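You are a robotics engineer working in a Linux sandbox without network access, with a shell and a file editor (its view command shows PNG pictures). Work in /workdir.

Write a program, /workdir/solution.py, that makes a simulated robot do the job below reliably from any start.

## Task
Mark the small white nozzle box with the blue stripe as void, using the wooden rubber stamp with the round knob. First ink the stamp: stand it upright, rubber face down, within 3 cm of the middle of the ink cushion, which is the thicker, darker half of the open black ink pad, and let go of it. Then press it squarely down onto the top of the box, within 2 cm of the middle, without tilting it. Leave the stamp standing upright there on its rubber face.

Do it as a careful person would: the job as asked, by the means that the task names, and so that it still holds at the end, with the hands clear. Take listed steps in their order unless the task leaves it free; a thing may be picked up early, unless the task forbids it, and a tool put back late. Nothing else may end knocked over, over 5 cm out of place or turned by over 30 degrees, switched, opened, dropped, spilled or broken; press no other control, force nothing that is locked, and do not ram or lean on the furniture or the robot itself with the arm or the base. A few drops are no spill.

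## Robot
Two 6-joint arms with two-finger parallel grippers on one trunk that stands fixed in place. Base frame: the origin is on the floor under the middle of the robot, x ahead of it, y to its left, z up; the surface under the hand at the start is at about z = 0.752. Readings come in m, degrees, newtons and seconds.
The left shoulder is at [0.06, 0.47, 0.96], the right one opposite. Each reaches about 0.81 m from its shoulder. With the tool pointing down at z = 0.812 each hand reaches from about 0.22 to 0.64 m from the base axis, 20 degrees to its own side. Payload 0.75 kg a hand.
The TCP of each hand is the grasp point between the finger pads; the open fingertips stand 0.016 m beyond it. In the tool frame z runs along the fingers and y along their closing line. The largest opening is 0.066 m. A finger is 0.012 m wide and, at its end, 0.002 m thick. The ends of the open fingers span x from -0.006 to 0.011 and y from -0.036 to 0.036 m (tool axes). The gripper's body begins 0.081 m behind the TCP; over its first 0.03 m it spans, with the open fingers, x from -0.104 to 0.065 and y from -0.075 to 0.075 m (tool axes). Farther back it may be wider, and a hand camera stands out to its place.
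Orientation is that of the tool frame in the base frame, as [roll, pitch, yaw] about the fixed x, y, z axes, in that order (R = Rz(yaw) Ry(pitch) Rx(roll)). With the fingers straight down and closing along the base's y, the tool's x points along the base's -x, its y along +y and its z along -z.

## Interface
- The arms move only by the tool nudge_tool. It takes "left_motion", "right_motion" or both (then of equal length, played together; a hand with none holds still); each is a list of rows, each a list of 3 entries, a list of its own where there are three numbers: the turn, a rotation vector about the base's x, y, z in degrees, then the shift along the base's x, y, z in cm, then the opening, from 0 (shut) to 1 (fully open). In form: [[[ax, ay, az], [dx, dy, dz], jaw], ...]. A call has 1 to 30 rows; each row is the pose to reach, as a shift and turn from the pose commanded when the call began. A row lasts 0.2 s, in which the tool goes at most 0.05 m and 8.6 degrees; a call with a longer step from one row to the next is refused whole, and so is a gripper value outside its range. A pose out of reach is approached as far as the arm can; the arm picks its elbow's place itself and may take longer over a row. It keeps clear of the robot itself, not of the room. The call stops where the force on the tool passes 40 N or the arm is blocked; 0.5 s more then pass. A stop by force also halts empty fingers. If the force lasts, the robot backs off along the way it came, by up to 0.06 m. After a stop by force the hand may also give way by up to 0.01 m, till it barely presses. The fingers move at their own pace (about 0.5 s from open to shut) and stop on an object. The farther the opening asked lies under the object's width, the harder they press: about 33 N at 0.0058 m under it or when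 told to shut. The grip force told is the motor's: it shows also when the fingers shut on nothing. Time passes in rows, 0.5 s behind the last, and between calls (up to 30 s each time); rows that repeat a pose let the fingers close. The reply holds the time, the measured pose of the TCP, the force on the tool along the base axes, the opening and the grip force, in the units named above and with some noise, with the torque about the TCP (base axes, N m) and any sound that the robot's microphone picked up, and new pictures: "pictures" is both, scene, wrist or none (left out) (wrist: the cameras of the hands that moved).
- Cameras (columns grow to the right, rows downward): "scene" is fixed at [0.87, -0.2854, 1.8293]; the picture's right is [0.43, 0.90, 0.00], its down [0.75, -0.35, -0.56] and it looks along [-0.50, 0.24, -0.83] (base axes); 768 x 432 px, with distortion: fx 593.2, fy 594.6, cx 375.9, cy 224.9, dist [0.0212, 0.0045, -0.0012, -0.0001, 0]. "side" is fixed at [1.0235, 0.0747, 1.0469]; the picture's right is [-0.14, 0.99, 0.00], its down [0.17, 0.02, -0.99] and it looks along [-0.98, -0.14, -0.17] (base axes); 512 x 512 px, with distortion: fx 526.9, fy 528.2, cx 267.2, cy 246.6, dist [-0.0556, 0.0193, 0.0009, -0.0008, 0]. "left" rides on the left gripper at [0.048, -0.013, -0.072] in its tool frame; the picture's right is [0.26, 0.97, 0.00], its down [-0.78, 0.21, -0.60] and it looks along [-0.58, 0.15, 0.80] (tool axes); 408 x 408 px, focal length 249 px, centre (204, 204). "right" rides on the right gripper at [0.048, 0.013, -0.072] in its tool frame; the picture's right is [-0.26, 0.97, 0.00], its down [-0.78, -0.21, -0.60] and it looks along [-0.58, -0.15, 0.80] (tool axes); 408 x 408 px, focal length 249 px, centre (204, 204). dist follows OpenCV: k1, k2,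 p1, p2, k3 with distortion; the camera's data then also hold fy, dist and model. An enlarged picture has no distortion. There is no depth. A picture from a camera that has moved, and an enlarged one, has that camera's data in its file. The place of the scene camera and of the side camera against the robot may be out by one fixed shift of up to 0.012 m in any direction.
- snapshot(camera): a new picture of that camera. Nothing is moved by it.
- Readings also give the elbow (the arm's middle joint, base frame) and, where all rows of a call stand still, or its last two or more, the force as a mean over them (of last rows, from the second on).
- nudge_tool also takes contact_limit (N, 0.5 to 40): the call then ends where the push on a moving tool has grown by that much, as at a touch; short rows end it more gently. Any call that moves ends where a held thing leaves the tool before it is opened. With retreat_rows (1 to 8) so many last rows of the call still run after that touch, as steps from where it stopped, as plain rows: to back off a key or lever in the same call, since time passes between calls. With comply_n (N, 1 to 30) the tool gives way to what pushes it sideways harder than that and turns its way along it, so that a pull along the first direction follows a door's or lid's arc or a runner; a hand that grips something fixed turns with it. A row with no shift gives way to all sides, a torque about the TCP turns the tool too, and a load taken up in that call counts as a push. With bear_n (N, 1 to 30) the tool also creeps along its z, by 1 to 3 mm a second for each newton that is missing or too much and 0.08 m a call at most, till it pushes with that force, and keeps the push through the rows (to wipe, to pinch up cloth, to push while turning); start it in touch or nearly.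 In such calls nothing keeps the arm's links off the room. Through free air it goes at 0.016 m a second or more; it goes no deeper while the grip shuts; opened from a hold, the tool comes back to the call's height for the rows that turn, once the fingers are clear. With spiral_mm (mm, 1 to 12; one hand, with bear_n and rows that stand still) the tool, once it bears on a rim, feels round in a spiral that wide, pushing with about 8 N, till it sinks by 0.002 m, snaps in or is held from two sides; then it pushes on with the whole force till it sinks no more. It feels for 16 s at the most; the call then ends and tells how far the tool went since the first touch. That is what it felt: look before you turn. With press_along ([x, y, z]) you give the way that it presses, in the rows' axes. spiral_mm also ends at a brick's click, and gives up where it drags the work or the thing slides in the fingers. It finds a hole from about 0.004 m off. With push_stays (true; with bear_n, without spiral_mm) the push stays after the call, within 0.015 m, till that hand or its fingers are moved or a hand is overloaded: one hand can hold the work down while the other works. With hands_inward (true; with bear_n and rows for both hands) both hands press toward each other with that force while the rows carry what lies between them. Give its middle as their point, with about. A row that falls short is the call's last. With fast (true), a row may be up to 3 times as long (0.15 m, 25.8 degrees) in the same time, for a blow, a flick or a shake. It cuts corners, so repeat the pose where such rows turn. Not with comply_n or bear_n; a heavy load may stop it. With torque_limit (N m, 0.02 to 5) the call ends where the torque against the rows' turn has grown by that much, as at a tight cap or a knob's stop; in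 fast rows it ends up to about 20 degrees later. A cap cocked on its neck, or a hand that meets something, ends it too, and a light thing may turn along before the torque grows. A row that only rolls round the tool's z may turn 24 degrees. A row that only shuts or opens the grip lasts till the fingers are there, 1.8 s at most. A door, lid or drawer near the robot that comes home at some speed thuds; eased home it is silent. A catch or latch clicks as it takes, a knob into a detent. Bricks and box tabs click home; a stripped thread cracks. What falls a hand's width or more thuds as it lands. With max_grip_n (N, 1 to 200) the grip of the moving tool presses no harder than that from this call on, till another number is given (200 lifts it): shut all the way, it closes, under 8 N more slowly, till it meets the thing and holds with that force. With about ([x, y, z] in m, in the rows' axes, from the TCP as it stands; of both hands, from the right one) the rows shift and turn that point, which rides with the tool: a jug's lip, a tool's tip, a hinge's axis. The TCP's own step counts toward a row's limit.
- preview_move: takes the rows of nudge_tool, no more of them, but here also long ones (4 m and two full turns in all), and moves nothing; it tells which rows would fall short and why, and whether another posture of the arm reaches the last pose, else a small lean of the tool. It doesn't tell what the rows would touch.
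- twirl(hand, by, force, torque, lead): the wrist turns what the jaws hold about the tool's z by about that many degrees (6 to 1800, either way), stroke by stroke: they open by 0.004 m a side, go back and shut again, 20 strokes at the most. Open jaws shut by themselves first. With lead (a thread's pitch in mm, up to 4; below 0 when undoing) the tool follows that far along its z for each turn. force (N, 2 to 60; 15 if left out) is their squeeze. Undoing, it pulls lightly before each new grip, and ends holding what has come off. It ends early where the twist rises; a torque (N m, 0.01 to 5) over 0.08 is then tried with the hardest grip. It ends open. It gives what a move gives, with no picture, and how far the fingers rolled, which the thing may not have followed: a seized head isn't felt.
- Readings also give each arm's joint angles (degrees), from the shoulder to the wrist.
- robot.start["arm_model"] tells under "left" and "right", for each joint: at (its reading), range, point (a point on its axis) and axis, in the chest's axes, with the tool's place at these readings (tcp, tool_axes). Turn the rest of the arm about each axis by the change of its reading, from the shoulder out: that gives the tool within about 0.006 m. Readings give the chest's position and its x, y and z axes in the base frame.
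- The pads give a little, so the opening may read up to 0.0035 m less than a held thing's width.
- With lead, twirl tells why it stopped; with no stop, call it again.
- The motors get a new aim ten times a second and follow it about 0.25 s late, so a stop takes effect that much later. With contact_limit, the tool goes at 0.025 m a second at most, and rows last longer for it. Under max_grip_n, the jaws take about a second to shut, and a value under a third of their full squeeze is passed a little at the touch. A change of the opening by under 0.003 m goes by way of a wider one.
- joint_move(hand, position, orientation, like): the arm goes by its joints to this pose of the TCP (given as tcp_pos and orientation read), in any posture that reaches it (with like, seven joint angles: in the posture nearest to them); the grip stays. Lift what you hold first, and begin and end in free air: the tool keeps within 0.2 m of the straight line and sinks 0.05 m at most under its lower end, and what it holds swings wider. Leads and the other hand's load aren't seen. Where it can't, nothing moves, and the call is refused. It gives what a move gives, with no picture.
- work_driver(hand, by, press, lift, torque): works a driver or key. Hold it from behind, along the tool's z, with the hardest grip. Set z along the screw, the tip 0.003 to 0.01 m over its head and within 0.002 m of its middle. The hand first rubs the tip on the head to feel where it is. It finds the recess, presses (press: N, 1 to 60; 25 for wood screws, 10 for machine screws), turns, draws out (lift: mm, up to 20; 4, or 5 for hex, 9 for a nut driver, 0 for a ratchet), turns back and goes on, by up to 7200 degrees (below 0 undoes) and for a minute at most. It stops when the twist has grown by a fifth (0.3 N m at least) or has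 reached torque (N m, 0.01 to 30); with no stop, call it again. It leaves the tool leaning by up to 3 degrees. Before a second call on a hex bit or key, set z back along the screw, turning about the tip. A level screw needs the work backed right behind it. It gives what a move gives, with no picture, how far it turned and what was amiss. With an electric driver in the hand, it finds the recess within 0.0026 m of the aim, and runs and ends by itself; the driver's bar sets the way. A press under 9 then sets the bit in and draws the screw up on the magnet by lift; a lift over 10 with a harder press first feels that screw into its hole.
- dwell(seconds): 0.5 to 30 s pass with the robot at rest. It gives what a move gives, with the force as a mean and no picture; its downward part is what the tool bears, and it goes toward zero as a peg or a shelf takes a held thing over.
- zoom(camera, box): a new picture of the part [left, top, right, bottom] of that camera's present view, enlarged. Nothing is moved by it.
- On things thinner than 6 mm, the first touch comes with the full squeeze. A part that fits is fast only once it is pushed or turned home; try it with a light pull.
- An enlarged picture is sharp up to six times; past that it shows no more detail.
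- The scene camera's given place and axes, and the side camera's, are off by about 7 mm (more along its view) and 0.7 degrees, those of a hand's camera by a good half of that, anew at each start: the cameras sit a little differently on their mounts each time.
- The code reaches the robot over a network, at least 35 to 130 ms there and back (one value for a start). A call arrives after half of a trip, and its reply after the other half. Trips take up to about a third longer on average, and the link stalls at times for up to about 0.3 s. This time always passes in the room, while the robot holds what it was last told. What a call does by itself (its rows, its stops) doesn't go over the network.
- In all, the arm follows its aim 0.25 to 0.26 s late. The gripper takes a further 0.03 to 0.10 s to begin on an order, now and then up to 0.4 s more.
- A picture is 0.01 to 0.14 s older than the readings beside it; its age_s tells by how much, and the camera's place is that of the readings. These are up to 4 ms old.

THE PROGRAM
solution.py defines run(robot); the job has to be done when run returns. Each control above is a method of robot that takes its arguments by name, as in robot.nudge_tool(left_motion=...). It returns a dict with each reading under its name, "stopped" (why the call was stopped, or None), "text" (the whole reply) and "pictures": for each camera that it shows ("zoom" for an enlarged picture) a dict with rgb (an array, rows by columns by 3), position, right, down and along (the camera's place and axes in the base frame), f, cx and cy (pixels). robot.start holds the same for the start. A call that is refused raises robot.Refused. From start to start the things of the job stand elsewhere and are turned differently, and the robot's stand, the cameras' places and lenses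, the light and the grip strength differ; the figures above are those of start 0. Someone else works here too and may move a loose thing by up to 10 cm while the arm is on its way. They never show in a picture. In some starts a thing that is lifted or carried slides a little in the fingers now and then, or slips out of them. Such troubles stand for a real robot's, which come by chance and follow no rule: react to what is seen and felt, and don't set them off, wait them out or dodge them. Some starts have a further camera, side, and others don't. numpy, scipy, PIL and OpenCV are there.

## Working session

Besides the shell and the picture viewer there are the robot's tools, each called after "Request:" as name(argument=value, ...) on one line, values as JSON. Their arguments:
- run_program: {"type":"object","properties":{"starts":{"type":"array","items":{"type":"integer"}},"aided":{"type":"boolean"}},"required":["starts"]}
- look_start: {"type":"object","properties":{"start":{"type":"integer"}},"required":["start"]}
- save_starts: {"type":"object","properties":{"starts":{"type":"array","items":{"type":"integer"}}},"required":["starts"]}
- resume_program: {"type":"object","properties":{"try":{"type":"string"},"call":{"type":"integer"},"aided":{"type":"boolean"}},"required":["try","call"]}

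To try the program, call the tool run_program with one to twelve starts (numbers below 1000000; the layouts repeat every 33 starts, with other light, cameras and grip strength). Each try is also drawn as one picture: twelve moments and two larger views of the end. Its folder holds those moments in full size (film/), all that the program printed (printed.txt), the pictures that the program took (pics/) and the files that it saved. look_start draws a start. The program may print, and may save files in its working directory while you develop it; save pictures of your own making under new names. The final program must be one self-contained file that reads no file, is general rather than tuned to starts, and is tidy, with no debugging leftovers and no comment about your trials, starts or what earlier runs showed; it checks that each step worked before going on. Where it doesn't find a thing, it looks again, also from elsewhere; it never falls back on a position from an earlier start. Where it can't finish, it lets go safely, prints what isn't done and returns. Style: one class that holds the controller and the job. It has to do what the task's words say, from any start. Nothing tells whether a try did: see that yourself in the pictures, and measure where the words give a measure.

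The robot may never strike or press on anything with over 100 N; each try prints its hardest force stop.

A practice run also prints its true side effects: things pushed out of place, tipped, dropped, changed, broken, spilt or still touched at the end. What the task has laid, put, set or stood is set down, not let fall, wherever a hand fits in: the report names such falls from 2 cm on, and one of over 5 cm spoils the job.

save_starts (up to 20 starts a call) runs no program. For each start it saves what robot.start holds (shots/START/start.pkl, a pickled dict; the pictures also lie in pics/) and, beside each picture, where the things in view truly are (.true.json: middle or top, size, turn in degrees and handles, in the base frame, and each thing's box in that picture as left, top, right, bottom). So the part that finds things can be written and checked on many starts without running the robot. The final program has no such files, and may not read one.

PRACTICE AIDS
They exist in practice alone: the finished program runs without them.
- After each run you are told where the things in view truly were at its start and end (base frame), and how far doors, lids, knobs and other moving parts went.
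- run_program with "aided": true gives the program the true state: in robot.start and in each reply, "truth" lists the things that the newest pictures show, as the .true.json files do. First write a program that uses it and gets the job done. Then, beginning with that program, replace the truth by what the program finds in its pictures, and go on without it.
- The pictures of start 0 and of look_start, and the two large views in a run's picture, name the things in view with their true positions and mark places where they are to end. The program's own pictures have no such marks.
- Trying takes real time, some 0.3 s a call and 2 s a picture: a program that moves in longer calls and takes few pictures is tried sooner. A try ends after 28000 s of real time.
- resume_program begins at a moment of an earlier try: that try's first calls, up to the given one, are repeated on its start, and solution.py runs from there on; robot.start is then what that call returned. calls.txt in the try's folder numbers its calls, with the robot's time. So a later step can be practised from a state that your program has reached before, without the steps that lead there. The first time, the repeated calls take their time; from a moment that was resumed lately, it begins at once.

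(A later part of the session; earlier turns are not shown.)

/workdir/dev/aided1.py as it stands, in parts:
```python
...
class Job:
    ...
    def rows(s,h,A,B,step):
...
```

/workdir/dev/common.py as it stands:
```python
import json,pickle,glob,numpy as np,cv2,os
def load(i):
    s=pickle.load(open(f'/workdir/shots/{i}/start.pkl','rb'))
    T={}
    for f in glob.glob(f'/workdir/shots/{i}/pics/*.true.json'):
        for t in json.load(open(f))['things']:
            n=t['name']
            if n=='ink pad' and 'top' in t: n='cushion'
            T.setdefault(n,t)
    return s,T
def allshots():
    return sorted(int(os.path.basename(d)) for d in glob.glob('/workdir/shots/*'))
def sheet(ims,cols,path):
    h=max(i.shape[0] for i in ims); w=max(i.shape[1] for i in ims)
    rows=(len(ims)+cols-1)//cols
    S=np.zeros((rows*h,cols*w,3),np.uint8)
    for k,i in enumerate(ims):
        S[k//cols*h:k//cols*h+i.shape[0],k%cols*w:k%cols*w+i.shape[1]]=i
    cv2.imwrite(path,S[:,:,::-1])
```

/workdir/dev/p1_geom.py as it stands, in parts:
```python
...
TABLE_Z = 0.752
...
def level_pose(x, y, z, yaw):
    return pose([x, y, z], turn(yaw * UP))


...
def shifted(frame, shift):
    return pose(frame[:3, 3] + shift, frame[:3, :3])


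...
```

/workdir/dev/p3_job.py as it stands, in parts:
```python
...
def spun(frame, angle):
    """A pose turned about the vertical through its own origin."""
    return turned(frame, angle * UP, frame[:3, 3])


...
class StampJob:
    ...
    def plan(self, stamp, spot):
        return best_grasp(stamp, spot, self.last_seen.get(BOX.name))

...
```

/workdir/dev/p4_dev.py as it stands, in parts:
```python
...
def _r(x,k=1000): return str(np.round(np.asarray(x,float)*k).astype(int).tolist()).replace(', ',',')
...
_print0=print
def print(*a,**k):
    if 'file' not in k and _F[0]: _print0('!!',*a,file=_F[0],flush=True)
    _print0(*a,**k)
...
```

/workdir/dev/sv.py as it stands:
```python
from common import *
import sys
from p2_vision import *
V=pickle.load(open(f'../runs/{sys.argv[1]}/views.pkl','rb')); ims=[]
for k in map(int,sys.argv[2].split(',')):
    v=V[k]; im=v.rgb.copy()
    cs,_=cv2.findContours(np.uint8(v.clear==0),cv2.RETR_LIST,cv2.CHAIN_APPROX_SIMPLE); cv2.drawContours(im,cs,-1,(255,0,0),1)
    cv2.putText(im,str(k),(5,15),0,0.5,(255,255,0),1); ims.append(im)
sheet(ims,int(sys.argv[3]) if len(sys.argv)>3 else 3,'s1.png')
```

```bash
cd /workdir; awk '/FIND_AGAIN nozzle/{f=1} f' runs/011_start144/trace.txt | grep -E 'find_flat|view|^[A-Z!]|n[12][0-9] ' | cut -c1-100 | head -48; echo; grep -E 'best_grasp|^[A-Z!]|find_flat|grid None' runs/011_start117/trace.txt | cut -c1-90 | tr -s ' ' | head -70
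```

```text
FIND_AGAIN nozzle box
    view22 r grid None err [6,1,-5] [-2,0,1]
    find_flat box h0.01 [387,-266,802] y-90 t0.0 m-18.1 sh0.78 (0.1s)
    find_flat box h0.13 [282,-410,802] y-0 t0.0 m2.6 sh0.16 (0.7s)
  #61 t154.3 r n17 d[169,-117,-4] -> [398,-438,915] F[-11,3,0] w26.9   
    view23 r grid 24 err [1,10,-3] [0,1,2]
    find_flat box h0.01 [396,-275,802] y-85 t0.0 m4.2 sh0.42 (0.1s)
    find_flat box h0.13 [396,-275,802] y-85 t0.0 m4.3 sh0.42 (0.5s)
  #63 t160.7 r n18 d[-160,160,3] -> [240,-281,920] F[0,-11,-2] w26.9   
    view24 r grid 22 err [12,4,1] [-3,-1,0]
    find_flat box h0.01 [399,-272,802] y-85 t0.0 m-10.4 sh0.91 (0.1s)
    find_flat box h0.13 [438,-146,802] y5 t0.0 m1.9 sh0.11 (0.8s)
  #65 t168.5 r n23 d[156,-141,-6] -> [394,-418,912] F[-12,4,-1] w26.9   
    view25 r grid 39 err [2,9,-3] [0,1,2]
    find_flat box h0.01 [402,-281,802] y-85 t0.0 m0.1 sh0.28 (0.1s)
    find_flat box h0.13 [420,-254,802] y-90 t0.0 m5.0 sh0.16 (0.7s)
  #67 t174.6 r n15 d[-77,-98,6] -> [322,-516,920] F[11,-6,-1] w26.9   
    view26 r grid None err [1,10,-3] [0,1,2]
    find_flat box h0.01 [396,-281,802] y-85 t0.0 m-2.0 sh0.47 (0.1s)
    find_flat box h0.13 [303,-404,802] y-90 t0.0 m1.2 sh0.09 (0.9s)
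!! Setback: the nozzle box was not seen past the stamp
ADVANCE
SET_DOWN
HOVER
  #70 t188.0 r n17 d[35,185,0] -> [448,90,909] F[-16,-24,-2] w26.9   
    view27 r grid 18 err [5,2,-7] [-2,0,1]
    view28 r grid None err [5,2,-7] [-2,0,1]
PRESS
  #75 t197.7 r n15 d[0,0,0] -> [449,106,833] F[-4,-5,9] w26.9   {'bear_n': 5, 'press_along': [0, 0, 
    view29 r grid None err [5,2,-7] [-2,0,1]
LET_GO
SEEK_FLAT nozzle box
  #81 t210.7 r n19 d[-95,-370,3] -> [336,-298,999] F[9,8,2] w66.0   
    view30 r grid 65 err [5,0,-5] [-1,1,1]
    find_flat box h0.15 [399,-278,802] y-85 t0.0 m15.9 sh1.00 (1.0s)
SEEK_STAMP
  #85 t220.9 l n18 d[132,-332,-94] -> [433,87,961] F[-20,22,-8] w65.4   
    view31 l grid 67 err [-1,-2,-4] [-3,0,2]
PICK
  #87 t229.4 l n18 d[-133,335,93] -> [303,419,1054] F[13,-4,5] w65.4   
  #88 t234.8 r n24 d[107,474,-85] -> [403,50,957] F[-8,-16,0] w66.0   
    view32 r grid 54 err [6,2,-7] [-2,0,1]
    view33 r grid 27 err [6,3,-7] [-2,0,1]
    view34 r grid None err [6,3,-7] [-2,0,1]
    view35 r grid None err [6,3,-7] [-2,0,1]
STAMP_ON nozzle box
HOVER nozzle box
  #100 t258.5 r n29 d[-60,-386,-1] -> [388,-276,956] F[-10,-1,-2] w26.7   

ADVANCE
SEEK_FLAT ink cushion
 find_flat ion h0.50 [600,-35,766] y145 t0.0 m21.2 sh1.00 (1.9s)
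 find_flat ion h0.15 [612,-38,766] y145 t0.0 m21.3 sh1.00 (0.6s)
SEEK_STAMP
 best_grasp right head30 lean43 to [612,-38,766] y145 t0.0 (1.4s)
RELAY
FREE_SPOTS
 best_grasp left head-10 lean0 to [320,20,752] y-0 t0.0 (0.2s)
 best_grasp right head80 lean43 to [612,-38,766] y145 t0.0 (1.3s)
 best_grasp left head10 lean10 to [320,-30,752] y-0 t0.0 (0.5s)
 best_grasp right head100 lean43 to [612,-38,766] y145 t0.0 (1.1s)
 best_grasp left head20 lean18 to [370,-30,752] y-0 t0.0 (0.5s)
 best_grasp right head80 lean43 to [612,-38,766] y145 t0.0 (1.0s)
 best_grasp left head-10 lean0 to [270,20,752] y-0 t0.0 (0.2s)
 best_grasp right head100 lean43 to [612,-38,766] y145 t0.0 (0.9s)
 best_grasp left head-10 lean10 to [270,-30,752] y-0 t0.0 (0.4s)
 best_grasp right head110 lean43 to [612,-38,766] y145 t0.0 (0.9s)
 best_grasp left head20 lean18 to [420,-30,752] y-0 t0.0 (0.6s)
 best_grasp right head70 lean43 to [612,-38,766] y145 t0.0 (0.7s)
 best_grasp right head60 lean25 to [420,-80,752] y-0 t0.0 (1.1s)
 best_grasp right head80 lean43 to [612,-38,766] y145 t0.0 (1.1s)
 best_grasp left head-90 lean0 to [370,170,752] y-0 t0.0 (0.2s)
 best_grasp right head70 lean49 to [612,-38,766] y145 t0.0 (0.8s)
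PICK
 view9 r grid None err [-10,10,-1] [2,0,1]
 view10 r grid None err [-10,10,-1] [2,0,1]
 view11 r grid None err [-10,10,-1] [2,0,1]
STAMP_ON ink cushion
FIND_AGAIN ink cushion
 find_flat ion h0.01 [612,-38,766] y145 t0.0 m17.1 sh0.91 (0.1s)
 find_flat ion h0.13 [612,-38,766] y145 t0.0 m17.1 sh0.91 (0.5s)
HOVER ink cushion
 find_flat ion h0.01 [621,-29,766] y145 t0.0 m1.1 sh0.01 (0.1s)
 find_flat ion h0.13 [741,-98,766] y-175 t0.0 m1.4 sh0.00 (0.9s)
 view14 r grid None err [-4,6,0] [1,-1,-1]
 find_flat ion h0.01 [615,-35,766] y145 t0.0 m4.3 sh0.07 (0.1s)
 find_flat ion h0.13 [615,-35,766] y145 t0.0 m4.3 sh0.07 (0.8s)
 view15 r grid None err [-4,6,0] [1,-1,-1]
 find_flat ion h0.01 [615,-35,766] y145 t0.0 m4.4 sh0.10 (0.1s)
 find_flat ion h0.13 [615,-35,766] y145 t0.0 m4.4 sh0.10 (0.9s)
 view16 r grid None err [-4,6,0] [1,-1,-1]
 find_flat ion h0.01 [615,-35,766] y145 t0.0 m3.7 sh0.06 (0.1s)
 find_flat ion h0.13 [615,-35,766] y145 t0.0 m3.7 sh0.06 (0.5s)
PRESS
 view17 r grid None err [-4,6,0] [1,-1,-1]
LET_GO
SEEK_STAMP
 find_flat ion h0.12 [611,-38,766] y145 t0.0 m11.9 sh0.57 (1.7s)
ADVANCE
LET_GO
SEEK_FLAT nozzle box
 find_flat box h0.50 [405,-194,802] y-150 t0.0 m17.1 sh1.00 (2.4s)
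 find_flat box h0.15 [414,-200,802] y-150 t0.0 m16.8 sh1.00 (0.8s)
SEEK_STAMP
 best_grasp right head40 lean49 to [414,-200,802] y-150 t0.0 (0.1s)
PICK
 view24 r grid None err [-6,7,2] [1,-1,0]
 view25 r grid None err [-6,7,2] [1,-1,0]
STAMP_ON nozzle box
FIND_AGAIN nozzle box
 find_flat box h0.01 [414,-200,802] y-150 t0.0 m-10.8 sh0.95 (0.1s)
 find_flat box h0.13 [351,-68,802] y-95 t0.0 m3.2 sh0.11 (0.6s)
 find_flat box h0.01 [402,-209,802] y-145 t0.0 m-2.1 sh0.28 (0.1s)
 find_flat box h0.13 [405,-104,802] y-95 t0.0 m3.2 sh0.11 (0.8s)
 find_flat box h0.01 [402,-206,802] y-150 t0.0 m1.6 sh0.60 (0.1s)
 find_flat box h0.13 [330,-107,802] y-85 t0.0 m2.3 sh0.11 (0.7s)
 find_flat box h0.01 [423,-212,802] y-150 t0.0 m-0.7 sh0.32 (0.1s)
 find_flat box h0.13 [372,-329,802] y70 t0.0 m1.1 sh0.06 (0.8s)
 find_flat box h0.01 [414,-200,802] y-150 t0.0 m14.0 sh0.99 (0.1s)
```

```bash
cd /workdir/dev && cat > p5_fault.py <<'E'
# dev only: emulated troubles
_FAULTS=FAULTLIST
_run1=run
def run(robot):
    rs=np.random.RandomState(int(1e4*sum(abs(np.array(robot.start['left_tcp_pos']+robot.start['right_tcp_pos']))))%99991)
    kind=_FAULTS[rs.randint(len(_FAULTS))]; which=rs.randint(2); left=[1]; _print0('FAULT',kind,which)
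    def off(P,lo=.03,hi=.1):
        a=rs.uniform(0,7); d=rs.uniform(lo,hi)*np.array([np.cos(a),np.sin(a),0]); Q=spun(shifted(P,d),rs.uniform(-.3,.3)); Q[0,3]=max(Q[0,3],.22); print('emulated stale by',_r(Q[:3,3]-P[:3,3])); return Q
    def due(s):
        if left[0] and 2-len(s.to_do)==which: left[0]=0; return True
    O={n:getattr(StampJob,n) for n in('send','stamp_on','pick','find_again')}
    def send(s,rows,**k):
        if kind in('drop','topple') and s.held is not None and np.hypot(*rows[-1][1][:2])>6 and len(rows)>6 and due(s):
            if kind=='drop':
                i=rs.randint(2,len(rows)-3); rows=[[r[0],r[1],1.0 if i<=j<i+3 else 0.0] for j,r in enumerate(rows)]+[rows[-1]]*(2 if len(rows)<29 else 0)
            else:
                i=rs.randint(len(rows)//3,len(rows)//2+1); O['send'](s,rows[:i]); a=rs.uniform(0,7); v=35*np.array([np.cos(a),np.sin(a),0])
                R=[[(v*j/6).tolist(),[0,0,-j*.5],0.0] for j in range(1,7)]; rows=R+[R[-1]]*2+[[R[-1][0],R[-1][1],1.0]]*4+[[R[-1][0],[0,0,2],1.0],[R[-1][0],[0,0,5],1.0]]+[[R[-1][0],[0,0,5],0.0]]*4
        O['send'](s,rows,**k)
    def stamp_on(s,thing,spot):
        if kind=='moved' and due(s): spot=s.last_seen[thing.name]=off(spot)
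        O['stamp_on'](s,thing,spot)
    def find_again(s,thing,spot):
        r=O['find_again'](s,thing,spot)
        if kind=='late' and due(s): r=s.last_seen[thing.name]=off(r,.02)
        return r
    def pick(s,grasp,stamp):
        if kind=='stale' and due(s):
            q=s.last_seen['stamp']=off(stamp,.015); g=s.plan(q,level_pose(.33,0,TABLE_Z,0)); grasp,stamp=(g,q) if g else (grasp,stamp)
        O['pick'](s,grasp,stamp)
    for n in O: setattr(StampJob,n,locals()[n])
    try: _run1(robot)
    finally:
        for n in O: setattr(StampJob,n,O[n])
E
cat > build.sh <<'E'
#!/bin/bash
# build.sh [dev [fault,fault]]
cd /workdir/dev
{ cat p1_geom.py p2_vision.py p3_job.py; [ "$1" = dev ] && cat p4_dev.py; [ -n "$2" ] && sed "s/FAULTLIST/'$2'.split(',')/" p5_fault.py; } | grep -v '# DEV$' > ../solution.py
python3 -m py_compile ../solution.py; rm -rf ../__pycache__; wc -l ../solution.py
E
sed -i "s/for n in O: setattr(StampJob,n,locals()\[n\])/for n,f in dict(send=send,stamp_on=stamp_on,pick=pick,find_again=find_again).items(): setattr(StampJob,n,f)/" p5_fault.py
./build.sh dev drop
```

```text
1181 ../solution.py
```

Request:
run_program(starts=[132,133,134,135], aided=true)

```text
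start 132: the program ran to its end; ended at 993 s after 337 calls; force stops 0; side effects: stamp tipped; stamp was dropped, not set down; stamp was not pressed home; picture: runs/012_start132/film.png
truly, at the start (base frame, m): rubber stamp middle [0.39, 0.2, 0.791], turned -90.0 degrees; ink pad top [0.377, 0.015, 0.766], turned 117.0 degrees; nozzle box middle [0.391, -0.207, 0.777], turned -44.0 degrees; probe switch middle [0.44, 0.308, 0.789], turned to -0.0 degrees (shut 0.0, open 60.0); laser height probe middle [0.495, 0.308, 0.767], turned 0.0 degrees; ink pad middle [0.345, -0.001, 0.76], turned 117.0 degrees; pendant stop button middle [0.56, 0.371, 0.836], slid to 0.0 (shut 0.0, open 0.006); pendant enabling button middle [0.505, 0.395, 0.796], slid to -0.0 (shut 0.0, open 0.003); RUN key middle [0.488, 0.484, 0.812], slid to -0.0 (shut 0.0, open 0.002); HOLD key middle [0.471, 0.506, 0.812], slid to -0.0 (shut 0.0, open 0.002); SPEED key middle [0.511, 0.502, 0.812], slid to -0.0 (shut 0.0, open 0.002); GAS key middle [0.453, 0.529, 0.812], slid to -0.0 (shut 0.0, open 0.002); REC key middle [0.494, 0.524, 0.812], slid to -0.0 (shut 0.0, open 0.002); teach pendant middle [0.506, 0.539, 0.785], turned -142.0 degrees; CLEAR key middle [0.436, 0.551, 0.812], slid to -0.0 (shut 0.0, open 0.002); pendant mode switch middle [0.651, 0.438, 0.826], turned to 0.0 degrees (shut 0.0, open 60.0)
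truly, at the end (base frame, m): rubber stamp middle [0.221, -0.126, 0.768], turned 84.0 degrees; ink pad top [0.377, 0.015, 0.766], turned 117.0 degrees; nozzle box middle [0.391, -0.207, 0.777], turned -44.0 degrees; GAS key middle [0.453, 0.529, 0.812], slid to -0.0 (shut 0.0, open 0.002); CLEAR key middle [0.436, 0.551, 0.812], slid to -0.0 (shut 0.0, open 0.002); HOLD key middle [0.471, 0.506, 0.812], slid to -0.0 (shut 0.0, open 0.002); RUN key middle [0.488, 0.484, 0.812], slid to -0.0 (shut 0.0, open 0.002); probe switch middle [0.44, 0.308, 0.789], turned to -0.0 degrees (shut 0.0, open 60.0); DEL key middle [0.476, 0.547, 0.812], slid to -0.0 (shut 0.0, open 0.002); HOME key middle [0.459, 0.569, 0.812], slid to -0.0 (shut 0.0, open 0.002); REC key middle [0.494, 0.524, 0.812], slid to -0.0 (shut 0.0, open 0.002); pendant enabling button middle [0.505, 0.395, 0.796], slid to -0.0 (shut 0.0, open 0.003); SPEED key middle [0.511, 0.502, 0.812], slid to -0.0 (shut 0.0, open 0.002); pendant stop button middle [0.56, 0.371, 0.836], slid to 0.0 (shut 0.0, open 0.006); Y plus key middle [0.499, 0.565, 0.812], slid to -0.0 (shut 0.0, open 0.002); Z plus key middle [0.481, 0.587, 0.812], slid to -0.0 (shut 0.0, open 0.002)
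truly, parts that move: probe switch turns from 0 (shut) to 60 (open) degrees: -0 at the start, -0 to -0 on the way, -0 at the end; pendant stop button slides from 0 (shut) to 6 (open) mm: 0 at the start, 0 to 0 on the way, 0 at the end; pendant enabling button slides from 0 (shut) to 3 (open) mm: -0 at the start, -0 to -0 on the way, -0 at the end; RUN key slides from 0 (shut) to 2 (open) mm: -0 at the start, -0 to -0 on the way, -0 at the end; HOLD key slides from 0 (shut) to 2 (open) mm: -0 at the start, -0 to -0 on the way, -0 at the end; SPEED key slides from 0 (shut) to 2 (open) mm: -0 at the start, -0 to -0 on the way, -0 at the end; GAS key slides from 0 (shut) to 2 (open) mm: -0 at the start, -0 to -0 on the way, -0 at the end; REC key slides from 0 (shut) to 2 (open) mm: -0 at the start, -0 to -0 on the way, -0 at the end
FAULT drop 1
Setback: the stamp left the fingers
Setback: the stamp was not found
Setback: the stamp was not found
Setback: the stamp was not found
Setback: the stamp was not found
Setback: the stamp was not found
Setback: the stamp was not found
Setback: the stamp was not found
Setback: the stamp was not found
Not done: the stamp has not been pressed onto the ink cushion.
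Not done: the stamp has not been pressed onto the nozzle box.
calls 337 views 145 cpu 302

start 133: the program ran to its end; ended at 899 s after 338 calls; force stops 0; side effects: stamp was dropped, not set down; stamp was not pressed home; picture: runs/012_start133/film.png
truly, at the start (base frame, m): rubber stamp middle [0.214, -0.033, 0.791], turned -90.0 degrees; ink pad top [0.425, -0.206, 0.766], turned -3.0 degrees; nozzle box middle [0.417, -0.338, 0.777], turned -162.0 degrees; probe switch middle [0.363, 0.17, 0.789], turned to -0.0 degrees (shut 0.0, open 60.0); laser height probe middle [0.418, 0.17, 0.767], turned 0.0 degrees; ink pad middle [0.427, -0.17, 0.76], turned -3.0 degrees; clear spatter guard middle [0.667, -0.45, 0.787], turned -90.0 degrees
truly, at the end (base frame, m): rubber stamp middle [0.41, -0.222, 0.805], turned 2.0 degrees; ink pad top [0.425, -0.206, 0.766], turned -3.0 degrees; nozzle box middle [0.417, -0.338, 0.777], turned -162.0 degrees; CLEAR key middle [0.436, 0.501, 0.812], slid to -0.0 (shut 0.0, open 0.002); GAS key middle [0.453, 0.479, 0.812], slid to -0.0 (shut 0.0, open 0.002); HOLD key middle [0.471, 0.456, 0.812], slid to -0.0 (shut 0.0, open 0.002); HOME key middle [0.459, 0.519, 0.812], slid to -0.0 (shut 0.0, open 0.002); RUN key middle [0.488, 0.434, 0.812], slid to -0.0 (shut 0.0, open 0.002); DEL key middle [0.476, 0.497, 0.812], slid to -0.0 (shut 0.0, open 0.002); REC key middle [0.494, 0.474, 0.812], slid to -0.0 (shut 0.0, open 0.002); SPEED key middle [0.511, 0.452, 0.812], slid to -0.0 (shut 0.0, open 0.002); Z plus key middle [0.481, 0.537, 0.812], slid to -0.0 (shut 0.0, open 0.002); Y plus key middle [0.499, 0.515, 0.812], slid to -0.0 (shut 0.0, open 0.002); X plus key middle [0.517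, 0.492, 0.812], slid to -0.0 (shut 0.0, open 0.002); RESET key middle [0.534, 0.47, 0.812], slid to -0.0 (shut 0.0, open 0.002); pendant enabling button middle [0.505, 0.345, 0.796], slid to -0.0 (shut 0.0, open 0.003)
truly, parts that move: probe switch turns from 0 (shut) to 60 (open) degrees: -0 at the start, -0 to -0 on the way, -0 at the end; pendant stop button slides from 0 (shut) to 6 (open) mm: 0 at the start, 0 to 0 on the way, 0 at the end; vise screw turns from 0 (shut) to 360 (open) degrees: 0 at the start, 0 to 0 on the way, 0 at the end; vise jaw slides from -70 (shut) to 36 (open) mm: 0 at the start, 0 to 0 on the way, 0 at the end; CLEAR key slides from 0 (shut) to 2 (open) mm: -0 at the start, -0 to -0 on the way, -0 at the end; GAS key slides from 0 (shut) to 2 (open) mm: -0 at the start, -0 to -0 on the way, -0 at the end; HOLD key slides from 0 (shut) to 2 (open) mm: -0 at the start, -0 to -0 on the way, -0 at the end; HOME key slides from 0 (shut) to 2 (open) mm: -0 at the start, -0 to -0 on the way, -0 at the end
FAULT drop 1
Setback: the stamp left the fingers
Setback: the ink cushion was not found
Setback: the ink cushion was not found
Setback: the ink cushion was not found
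Setback: the ink cushion was not found
Setback: the ink cushion was not found
Setback: the ink cushion was not found
Setback: the ink cushion was not found
Setback: the ink cushion was not found
Not done: the stamp has not been pressed onto the ink cushion.
Not done: the stamp has not been pressed onto the nozzle box.
calls 338 views 146 cpu 251

start 134: the program ran to its end; ended at 417 s after 184 calls; force stops 0; side effects: none; picture: runs/012_start134/film.png
truly, at the start (base frame, m): rubber stamp middle [0.342, -0.037, 0.791], turned -90.0 degrees; ink pad top [0.484, -0.118, 0.766], turned -110.0 degrees; nozzle box middle [0.295, -0.247, 0.777], turned 94.0 degrees; probe switch middle [0.44, 0.181, 0.789], turned to -0.0 degrees (shut 0.0, open 60.0); laser height probe middle [0.496, 0.181, 0.767], turned 0.0 degrees; clear spatter guard middle [0.667, -0.4, 0.787], turned -90.0 degrees; ink pad middle [0.518, -0.13, 0.76], turned -110.0 degrees; pendant stop button middle [0.561, 0.371, 0.836], slid to 0.0 (shut 0.0, open 0.006); pendant enabling button middle [0.505, 0.395, 0.796], slid to -0.0 (shut 0.0, open 0.003)
truly, at the end (base frame, m): rubber stamp middle [0.296, -0.244, 0.841], turned 95.0 degrees; ink pad top [0.484, -0.117, 0.766], turned -110.0 degrees; nozzle box middle [0.295, -0.247, 0.777], turned 94.0 degrees; GAS key middle [0.453, 0.529, 0.812], slid to -0.0 (shut 0.0, open 0.002); CLEAR key middle [0.436, 0.551, 0.812], slid to -0.0 (shut 0.0, open 0.002); HOLD key middle [0.471, 0.506, 0.812], slid to -0.0 (shut 0.0, open 0.002); RUN key middle [0.489, 0.484, 0.812], slid to -0.0 (shut 0.0, open 0.002); DEL key middle [0.476, 0.547, 0.812], slid to -0.0 (shut 0.0, open 0.002); HOME key middle [0.459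, 0.569, 0.812], slid to -0.0 (shut 0.0, open 0.002); REC key middle [0.494, 0.524, 0.812], slid to -0.0 (shut 0.0, open 0.002); pendant enabling button middle [0.505, 0.395, 0.796], slid to -0.0 (shut 0.0, open 0.003); SPEED key middle [0.511, 0.502, 0.812], slid to -0.0 (shut 0.0, open 0.002); pendant stop button middle [0.561, 0.371, 0.836], slid to 0.0 (shut 0.0, open 0.006); Y plus key middle [0.499, 0.564, 0.812], slid to -0.0 (shut 0.0, open 0.002); Z plus key middle [0.482, 0.587, 0.812], slid to -0.0 (shut 0.0, open 0.002); X plus key middle [0.517, 0.542, 0.812], slid to -0.0 (shut 0.0, open 0.002)
truly, parts that move: probe switch turns from 0 (shut) to 60 (open) degrees: -0 at the start, -0 to -0 on the way, -0 at the end; pendant stop button slides from 0 (shut) to 6 (open) mm: 0 at the start, 0 to 0 on the way, 0 at the end; pendant enabling button slides from 0 (shut) to 3 (open) mm: -0 at the start, -0 to -0 on the way, -0 at the end; GAS key slides from 0 (shut) to 2 (open) mm: -0 at the start, -0 to -0 on the way, -0 at the end; CLEAR key slides from 0 (shut) to 2 (open) mm: -0 at the start, -0 to -0 on the way, -0 at the end; HOLD key slides from 0 (shut) to 2 (open) mm: -0 at the start, -0 to -0 on the way, -0 at the end; RUN key slides from 0 (shut) to 2 (open) mm: -0 at the start, -0 to -0 on the way, -0 at the end; DEL key slides from 0 (shut) to 2 (open) mm: -0 at the start, -0 to -0 on the way, -0 at the end
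FAULT drop 1
Setback: the stamp left the fingers
calls 184 views 64 cpu 106

start 135: the program ran to its end; ended at 537 s after 220 calls; force stops 0; side effects: none; picture: runs/012_start135/film.png
truly, at the start (base frame, m): rubber stamp middle [0.347, 0.126, 0.791], turned -90.0 degrees; ink pad top [0.466, -0.167, 0.766], turned -36.0 degrees; nozzle box middle [0.294, -0.246, 0.777], turned 6.0 degrees; probe switch middle [0.39, 0.22, 0.789], turned to -0.0 degrees (shut 0.0, open 60.0); laser height probe middle [0.446, 0.22, 0.767], turned 0.0 degrees; ink pad middle [0.487, -0.137, 0.76], turned -36.0 degrees; clear spatter guard middle [0.717, -0.4, 0.787], turned -90.0 degrees; pendant stop button middle [0.611, 0.371, 0.836], slid to 0.0 (shut 0.0, open 0.006); pendant enabling button middle [0.555, 0.395, 0.796], slid to -0.0 (shut 0.0, open 0.003)
truly, at the end (base frame, m): rubber stamp middle [0.296, -0.243, 0.841], turned -175.0 degrees; ink pad top [0.463, -0.172, 0.766], turned -35.0 degrees; nozzle box middle [0.294, -0.246, 0.777], turned 6.0 degrees; CLEAR key middle [0.486, 0.551, 0.812], slid to -0.0 (shut 0.0, open 0.002); GAS key middle [0.503, 0.529, 0.812], slid to -0.0 (shut 0.0, open 0.002); HOLD key middle [0.521, 0.506, 0.812], slid to -0.0 (shut 0.0, open 0.002); probe switch middle [0.39, 0.22, 0.789], turned to -0.0 degrees (shut 0.0, open 60.0); RUN key middle [0.539, 0.484, 0.812], slid to -0.0 (shut 0.0, open 0.002); HOME key middle [0.509, 0.569, 0.812], slid to -0.0 (shut 0.0, open 0.002); DEL key middle [0.526, 0.547, 0.812], slid to -0.0 (shut 0.0, open 0.002); REC key middle [0.544, 0.524, 0.812], slid to -0.0 (shut 0.0, open 0.002); pendant enabling button middle [0.555, 0.395, 0.796], slid to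 -0.0 (shut 0.0, open 0.003); SPEED key middle [0.561, 0.502, 0.812], slid to -0.0 (shut 0.0, open 0.002); Z plus key middle [0.532, 0.587, 0.812], slid to -0.0 (shut 0.0, open 0.002); laser height probe middle [0.446, 0.22, 0.767], turned 0.0 degrees; Y plus key middle [0.549, 0.564, 0.812], slid to -0.0 (shut 0.0, open 0.002)
truly, parts that move: probe switch turns from 0 (shut) to 60 (open) degrees: -0 at the start, -0 to -0 on the way, -0 at the end; pendant stop button slides from 0 (shut) to 6 (open) mm: 0 at the start, 0 to 0 on the way, 0 at the end; pendant enabling button slides from 0 (shut) to 3 (open) mm: -0 at the start, -0 to -0 on the way, -0 at the end; CLEAR key slides from 0 (shut) to 2 (open) mm: -0 at the start, -0 to -0 on the way, -0 at the end; GAS key slides from 0 (shut) to 2 (open) mm: -0 at the start, -0 to -0 on the way, -0 at the end; HOLD key slides from 0 (shut) to 2 (open) mm: -0 at the start, -0 to -0 on the way, -0 at the end; RUN key slides from 0 (shut) to 2 (open) mm: -0 at the start, -0 to -0 on the way, -0 at the end; HOME key slides from 0 (shut) to 2 (open) mm: -0 at the start, -0 to -0 on the way, -0 at the end
FAULT drop 1
Setback: the stamp left the fingers
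Setback: the stamp left the fingers
calls 220 views 77 cpu 138
```

```bash
cd /workdir
awk '/left the fingers/{f=1} f' runs/012_start132/trace.txt | grep -E 'find_stamp|view|^[A-Z!]' | cut -c1-110 | head -24; echo ======; awk '/left the fingers/{f=1} f' runs/012_start135/trace.txt | cut -c1-125 | awk '/STAND_UP/{f=1} f' | head -75
```

```text
!! Setback: the stamp left the fingers
ADVANCE
LET_GO
SEEK_FLAT ink cushion
    view22 r grid 84 err [7,5,-4] [-2,-4,5]
SEEK_STAMP
    view23 r grid 107 err [10,1,-3] [-2,-3,6]
    find_stamp [266,-132,770] y167 t95.7 ov0.82 sh0.70 TRUE [221,-126,768] y84.0 t89 (4.0s)
    view24 r grid 93 err [10,3,-3] [-1,-3,6]
    find_stamp [264,-131,782] y171 t104.4 ov0.66 sh1.00 TRUE [221,-126,768] y84.0 t89 (3.7s)
    view25 scene (435, 768, 3)
    find_stamp None (4.2s)
    view26 r grid 83 err [9,4,-4] [-1,-3,5]
    find_stamp None (0.0s)
    view27 r grid 99 err [10,2,-3] [-2,-3,6]
    find_stamp [264,-128,756] y170 t90.5 ov0.67 sh1.00 TRUE [221,-126,768] y84.0 t89 (2.8s)
    view28 r grid 87 err [10,3,-3] [-1,-3,6]
    find_stamp [264,-131,782] y171 t104.6 ov0.67 sh1.00 TRUE [221,-126,768] y84.0 t89 (3.5s)
    view29 r grid 81 err [7,-1,-2] [-3,-1,6]
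    find_stamp None (0.0s)
    view30 l grid 92 err [-6,-9,-3] [-5,1,3]
    find_stamp None (0.0s)
    view31 l grid 103 err [-1,-8,-5] [-5,-1,3]
    find_stamp None (3.6s)
======
STAND_UP
SEEK_FLAT nozzle box
  #86 t230.1 r n15 d[-288,-77,-6] -> [234,-264,963] F[7,9,3] w66.1   
  #87 t230.8 r n1 d[0,0,0] -> [234,-264,963] F[8,8,3] w66.1   
    view32 r grid 93 err [-3,-12,-5] [0,3,-2]
    find_flat box h0.15 [291,-251,802] y5 t0.0 m16.7 sh1.00 TRUE [294,-246,777] y6.0 t0 (1.0s)
FREE_SPOTS
  #88 t235.0 r n10 d[69,-145,92] -> [301,-408,1056] F[-9,-1,-9] w66.1   
  #89 t239.8 l n21 d[10,-421,-92] -> [309,-1,962] F[-12,24,-7] w66.1   
  #90 t240.5 l n1 d[0,0,0] -> [309,-2,962] F[-11,21,-6] w66.1   
    view33 l grid 89 err [4,4,-3] [5,-2,-4]
  #91 t246.4 l n21 d[-13,418,91] -> [299,413,1053] F[8,-2,-2] w66.1   
  #92 t251.2 r n21 d[11,420,-93] -> [314,12,960] F[-12,-26,-7] w66.1   
  #93 t251.9 r n1 d[0,0,0] -> [314,12,960] F[-11,-22,-5] w66.1   
    view34 r grid 77 err [-2,-12,-1] [-1,3,-1]
    best_grasp None (0.1s)
    best_grasp None (0.0s)
    best_grasp None (0.0s)
    best_grasp None (0.0s)
    best_grasp None (0.0s)
    best_grasp None (0.0s)
    best_grasp None (0.0s)
    best_grasp None (0.0s)
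    best_grasp right head170 lean15 to [354,16,767] y-39 t89.6 (0.0s)
PICK
  #94 t259.5 r n28 d[209,-108,1] -> [518,-97,960] F[-20,-17,-5] w66.1   
  #95 t261.3 r n6 d[4,0,-92] -> [523,-95,870] F[6,6,4] w66.1   
  #96 t262.0 r n1 d[0,0,0] -> [523,-96,869] F[6,5,4] w66.1   
    view35 r grid 32 err [-3,-13,-4] [0,3,-2]
    fit_stamp [489,-104,769] y-177 t90.1 ov0.86 sh1.00 TRUE [532,-108,772] y-100.0 t89 (0.5s)
  #97 t264.5 r n5 d[15,-4,-55] -> [536,-102,813] F[-15,-13,3] w66.1   
  #98 t265.3 r n1 d[0,0,0] -> [537,-102,813] F[-10,-9,3] w66.1   
    view36 r grid None err [-3,-13,-4] [0,3,-2]
    fit_stamp [489,-105,770] y-162 t90.2 ov0.88 sh1.00 TRUE [532,-108,772] y-100.0 t89 (0.5s)
  #99 t267.6 r n4 d[11,0,-36] -> [545,-101,778] F[-19,-16,5] w66.1   
  #100 t268.3 r n1 d[0,0,0] -> [545,-101,778] F[-18,-15,5] w66.1   
    view37 r grid None err [-3,-13,-4] [0,3,-2]
    fit_stamp [490,-104,770] y126 t89.8 ov0.90 sh1.00 TRUE [533,-108,772] y-100.0 t89 (0.5s)
  #101 t270.4 r n3 d[0,0,0] -> [546,-101,777] F[-19,-16,5] w29.0   
  #102 t271.1 r n1 d[0,0,0] -> [546,-101,777] F[-18,-15,4] w29.0   
    view38 r grid None err [-3,-13,-4] [0,3,-2]
    fit_stamp [489,-104,770] y114 t88.9 ov0.90 sh0.74 TRUE [533,-107,772] y-99.0 t88 (0.5s)
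  #103 t274.7 r n12 d[0,0,141] -> [547,-102,892] F[-2,-2,-9] w29.0   
  #104 t276.0 r n4 d[-1,1,27] -> [549,-99,919] F[5,5,-7] w29.0   
SET_DOWN
HOVER
  #105 t281.7 r n30 d[-224,88,0] -> [350,-38,946] F[1,-1,1] w28.3   
  #106 t282.8 r n8 d[-22,30,0] -> [343,-34,944] F[-1,-4,1] w28.3   
  #107 t285.3 r n10 d[-40,52,-25] -> [302,18,899] F[-3,-6,-8] w27.5   
  #108 t286.7 r n4 d[0,1,19] -> [301,20,918] F[13,25,0] w27.5   
  #109 t289.2 r n10 d[2,-1,-109] -> [301,16,821] F[9,17,0] w27.2   
  #110 t290.4 r n3 d[2,3,-12] -> [304,19,818] F[-14,-25,0] w27.2   
  #111 t291.6 r n3 d[-1,0,-8] -> [303,18,810] F[-14,-24,1] w27.2   
  #112 t292.3 r n1 d[0,0,0] -> [303,18,810] F[-14,-23,1] w27.2   
    view39 r grid 8 err [-1,-11,2] [-1,3,-1]
    fit_stamp [359,18,805] y-55 t86.6 ov0.85 sh0.72 TRUE [323,15,811] y106.0 t80 (0.6s)
  #113 t294.6 r n4 d[-5,-1,-29] -> [298,16,772] F[10,16,-3] w27.2   
  #114 t295.7 r n3 d[0,1,9] -> [296,14,771] F[14,25,-7] w27.2   
  #115 t296.9 r n3 d[2,3,10] -> [297,16,777] F[1,2,-7] w27.2   
  #116 t298.1 r n3 d[1,1,4] -> [298,17,781] F[3,6,-8] w27.2   
  #117 t298.8 r n1 d[0,0,0] -> [298,17,781] F[3,7,-7] w27.2   
    view40 r grid None err [-1,-11,2] [-1,3,-1]
    fit_stamp [354,17,779] y-45 t88.8 ov0.86 sh0.72 TRUE [318,14,783] y105.0 t85 (0.5s)
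PRESS
  #118 t303.0 r n15 d[0,0,0] -> [303,26,766] F[4,6,12] w27.2   {'bear_n': 5, 'press_along': [0, 0, -1]}
  #119 t303.7 r n1 d[0,0,0] -> [303,26,766] F[4,5,12] w27.2   
    view41 r grid None err [-1,-11,2] [-1,3,-1]
    fit_stamp [359,26,769] y144 t92.3 ov0.86 sh0.72 TRUE [323,22,770] y106.0 t89 (0.6s)
LET_GO
  #120 t305.8 r n3 d[0,0,0] -> [302,30,768] F[8,17,10] w65.0   
  #121 t307.5 r n6 d[13,-1,69] -> [311,18,802] F[-1,-2,-8] w66.3   
  #122 t308.9 r n4 d[4,11,34] -> [316,29,837] F[-1,-1,-8] w66.3   
  #123 t310.7 r n8 d[0,0,121] -> [320,35,976] F[-4,-7,0] w66.3   
  #124 t311.9 r n3 d[-3,-6,-18] -> [315,28,938] F[18,30,4] w66.3   
  #125 t313.0 r n3 d[1,0,20] -> [316,29,955] F[-1,-1,-8] w66.3   
```

```bash
cd /workdir && awk '/#125 /{f=1} f' runs/012_start135/trace.txt | cut -c1-135 | awk '/^PICK/{f=1} f' | head -48; cd dev; python3 sv.py 012_start132 23,24,27
```

```text
PICK
  #145 t381.1 r n13 d[-21,17,3] -> [294,27,943] F[5,13,-2] w66.3   
  #146 t382.9 r n6 d[0,-2,-72] -> [290,22,874] F[9,21,0] w66.3   
  #147 t383.6 r n1 d[0,0,0] -> [290,22,874] F[9,20,-1] w66.3   
    view50 r grid 73 err [0,-13,-2] [-1,2,-2]
    fit_stamp [358,30,765] y-165 t90.0 ov0.87 sh1.00 TRUE [324,23,768] y105.0 t89 (0.5s)
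  #148 t386.3 r n5 d[8,5,-62] -> [299,29,832] F[0,2,5] w66.3   
  #149 t387.4 r n3 d[-1,-2,-20] -> [297,25,808] F[-9,-20,2] w66.3   
  #150 t388.2 r n1 d[0,0,0] -> [297,25,808] F[-8,-18,1] w66.3   
    view51 r grid 35 err [0,-13,-1] [-1,2,-2]
    fit_stamp [357,30,766] y-114 t89.7 ov0.87 sh1.00 TRUE [324,23,768] y105.0 t89 (0.5s)
  #151 t390.3 r n4 d[3,3,-36] -> [300,26,773] F[-8,-17,4] w66.3   
  #152 t391.1 r n1 d[0,0,0] -> [300,27,773] F[-8,-16,5] w66.3   
    view52 r grid 18 err [0,-14,-1] [-1,2,-2]
    fit_stamp [357,30,767] y-98 t89.5 ov0.86 sh1.00 TRUE [324,23,768] y105.0 t89 (0.4s)
  #153 t393.2 r n3 d[0,0,0] -> [302,28,774] F[1,5,4] w29.6   
  #154 t394.0 r n1 d[0,0,0] -> [302,28,774] F[2,5,5] w29.6   
    view53 r grid None err [0,-14,-1] [-1,2,-2]
    fit_stamp [357,31,767] y-90 t89.2 ov0.88 sh0.76 TRUE [325,23,767] y106.0 t89 (0.6s)
  #155 t397.7 r n12 d[0,0,142] -> [302,27,891] F[4,9,2] w0.0 stopped in row 12 (right hand): the held thing left the tool; the commande
!! Setback: the stamp left the fingers
ADVANCE
LET_GO
  #156 t399.3 r n3 d[0,0,0] -> [302,27,891] F[4,7,2] w65.6   
  #157 t400.8 r n5 d[-5,1,70] -> [299,27,945] F[-1,-3,-8] w65.6   
SEEK_FLAT ink cushion
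  #158 t403.8 r n12 d[140,-170,15] -> [438,-139,967] F[6,6,-4] w65.6   
  #159 t404.6 r n1 d[0,0,0] -> [438,-139,967] F[5,5,-4] w65.6   
    view54 r grid 86 err [-3,-10,-1] [0,3,-1]
    find_flat ion h0.15 [459,-176,766] y-35 t0.0 m27.2 sh1.00 TRUE [463,-172,766] y-35.0 tNone (0.8s)
SEEK_STAMP
  #160 t408.9 r n12 d[-152,162,-6] -> [287,21,976] F[-4,-11,-1] w65.6   
  #161 t409.7 r n1 d[0,0,0] -> [287,21,976] F[-5,-10,-2] w65.6   
    view55 r grid 79 err [-1,-13,-2] [-1,3,-1]
    find_stamp [299,1,752] y115 t0.2 ov0.87 sh1.00 TRUE [302,5,791] y115.0 t0 (1.3s)
    best_grasp right head30 lean0 to [459,-176,766] y-35 t0.0 (0.6s)
PICK
  #162 t414.8 r n10 d[15,-6,-14] -> [300,17,962] F[-11,-24,-7] w65.6   
  #163 t416.3 r n5 d[2,-2,-50] -> [303,14,910] F[5,11,5] w65.6   
  #164 t417.1 r n1 d[0,0,0] -> [303,14,910] F[3,9,4] w65.6   
    view56 r grid 89 err [-1,-12,-1] [-1,3,-1]
    fit_stamp [298,1,753] y115 t0.3 ov0.87 sh1.00 TRUE [302,5,791] y115.0 t0 (0.4s)
  #165 t419.6 r n5 d[-1,0,-58] -> [304,16,860] F[2,4,5] w65.6   
  #166 t420.8 r n3 d[-2,-1,-7] -> [302,13,852] F[0,-3,4] w65.6   
  #167 t421.6 r n1 d[0,0,0] -> [302,13,852] F[0,-4,4] w65.6   
    view57 r grid 64 err [-1,-13,-1] [-1,3,-2]
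    fit_stamp [297,1,754] y115 t0.2 ov0.88 sh1.00 TRUE [302,5,791] y115.0 t0 (0.4s)
  #168 t423.8 r n4 d[-1,1,-39] -> [300,16,813] F[2,3,5] w65.6   
```

View /workdir/dev/s1.png

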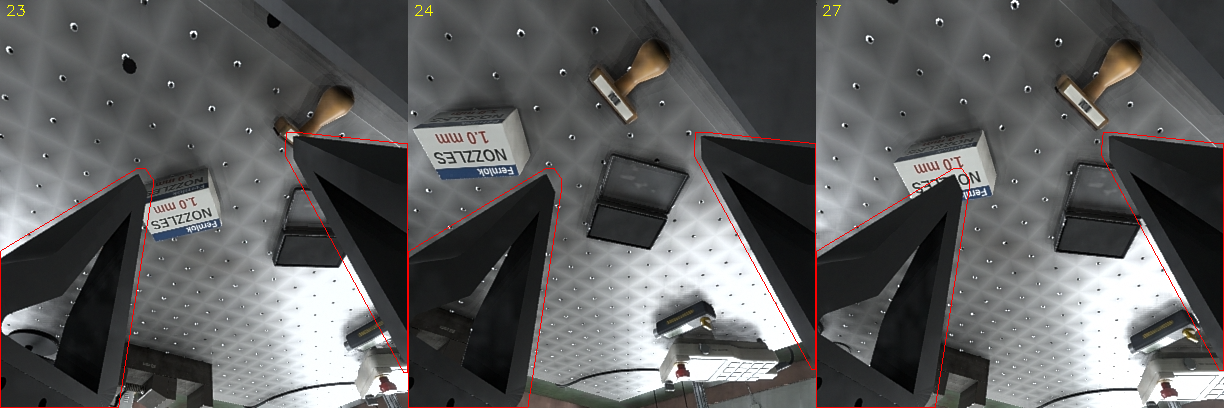

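```bash
cd /workdir/dev; python3 sv.py 012_start135 37,38,39,51,52,53; grep -n "left the tool" ../runs/012_start135/trace.txt | cut -c1-400
```

```text
322:  #155 t397.7 r n12 d[0,0,142] -> [302,27,891] F[4,9,2] w0.0 stopped in row 12 (right hand): the held thing left the tool; the commanded pose is now the measured one  
```

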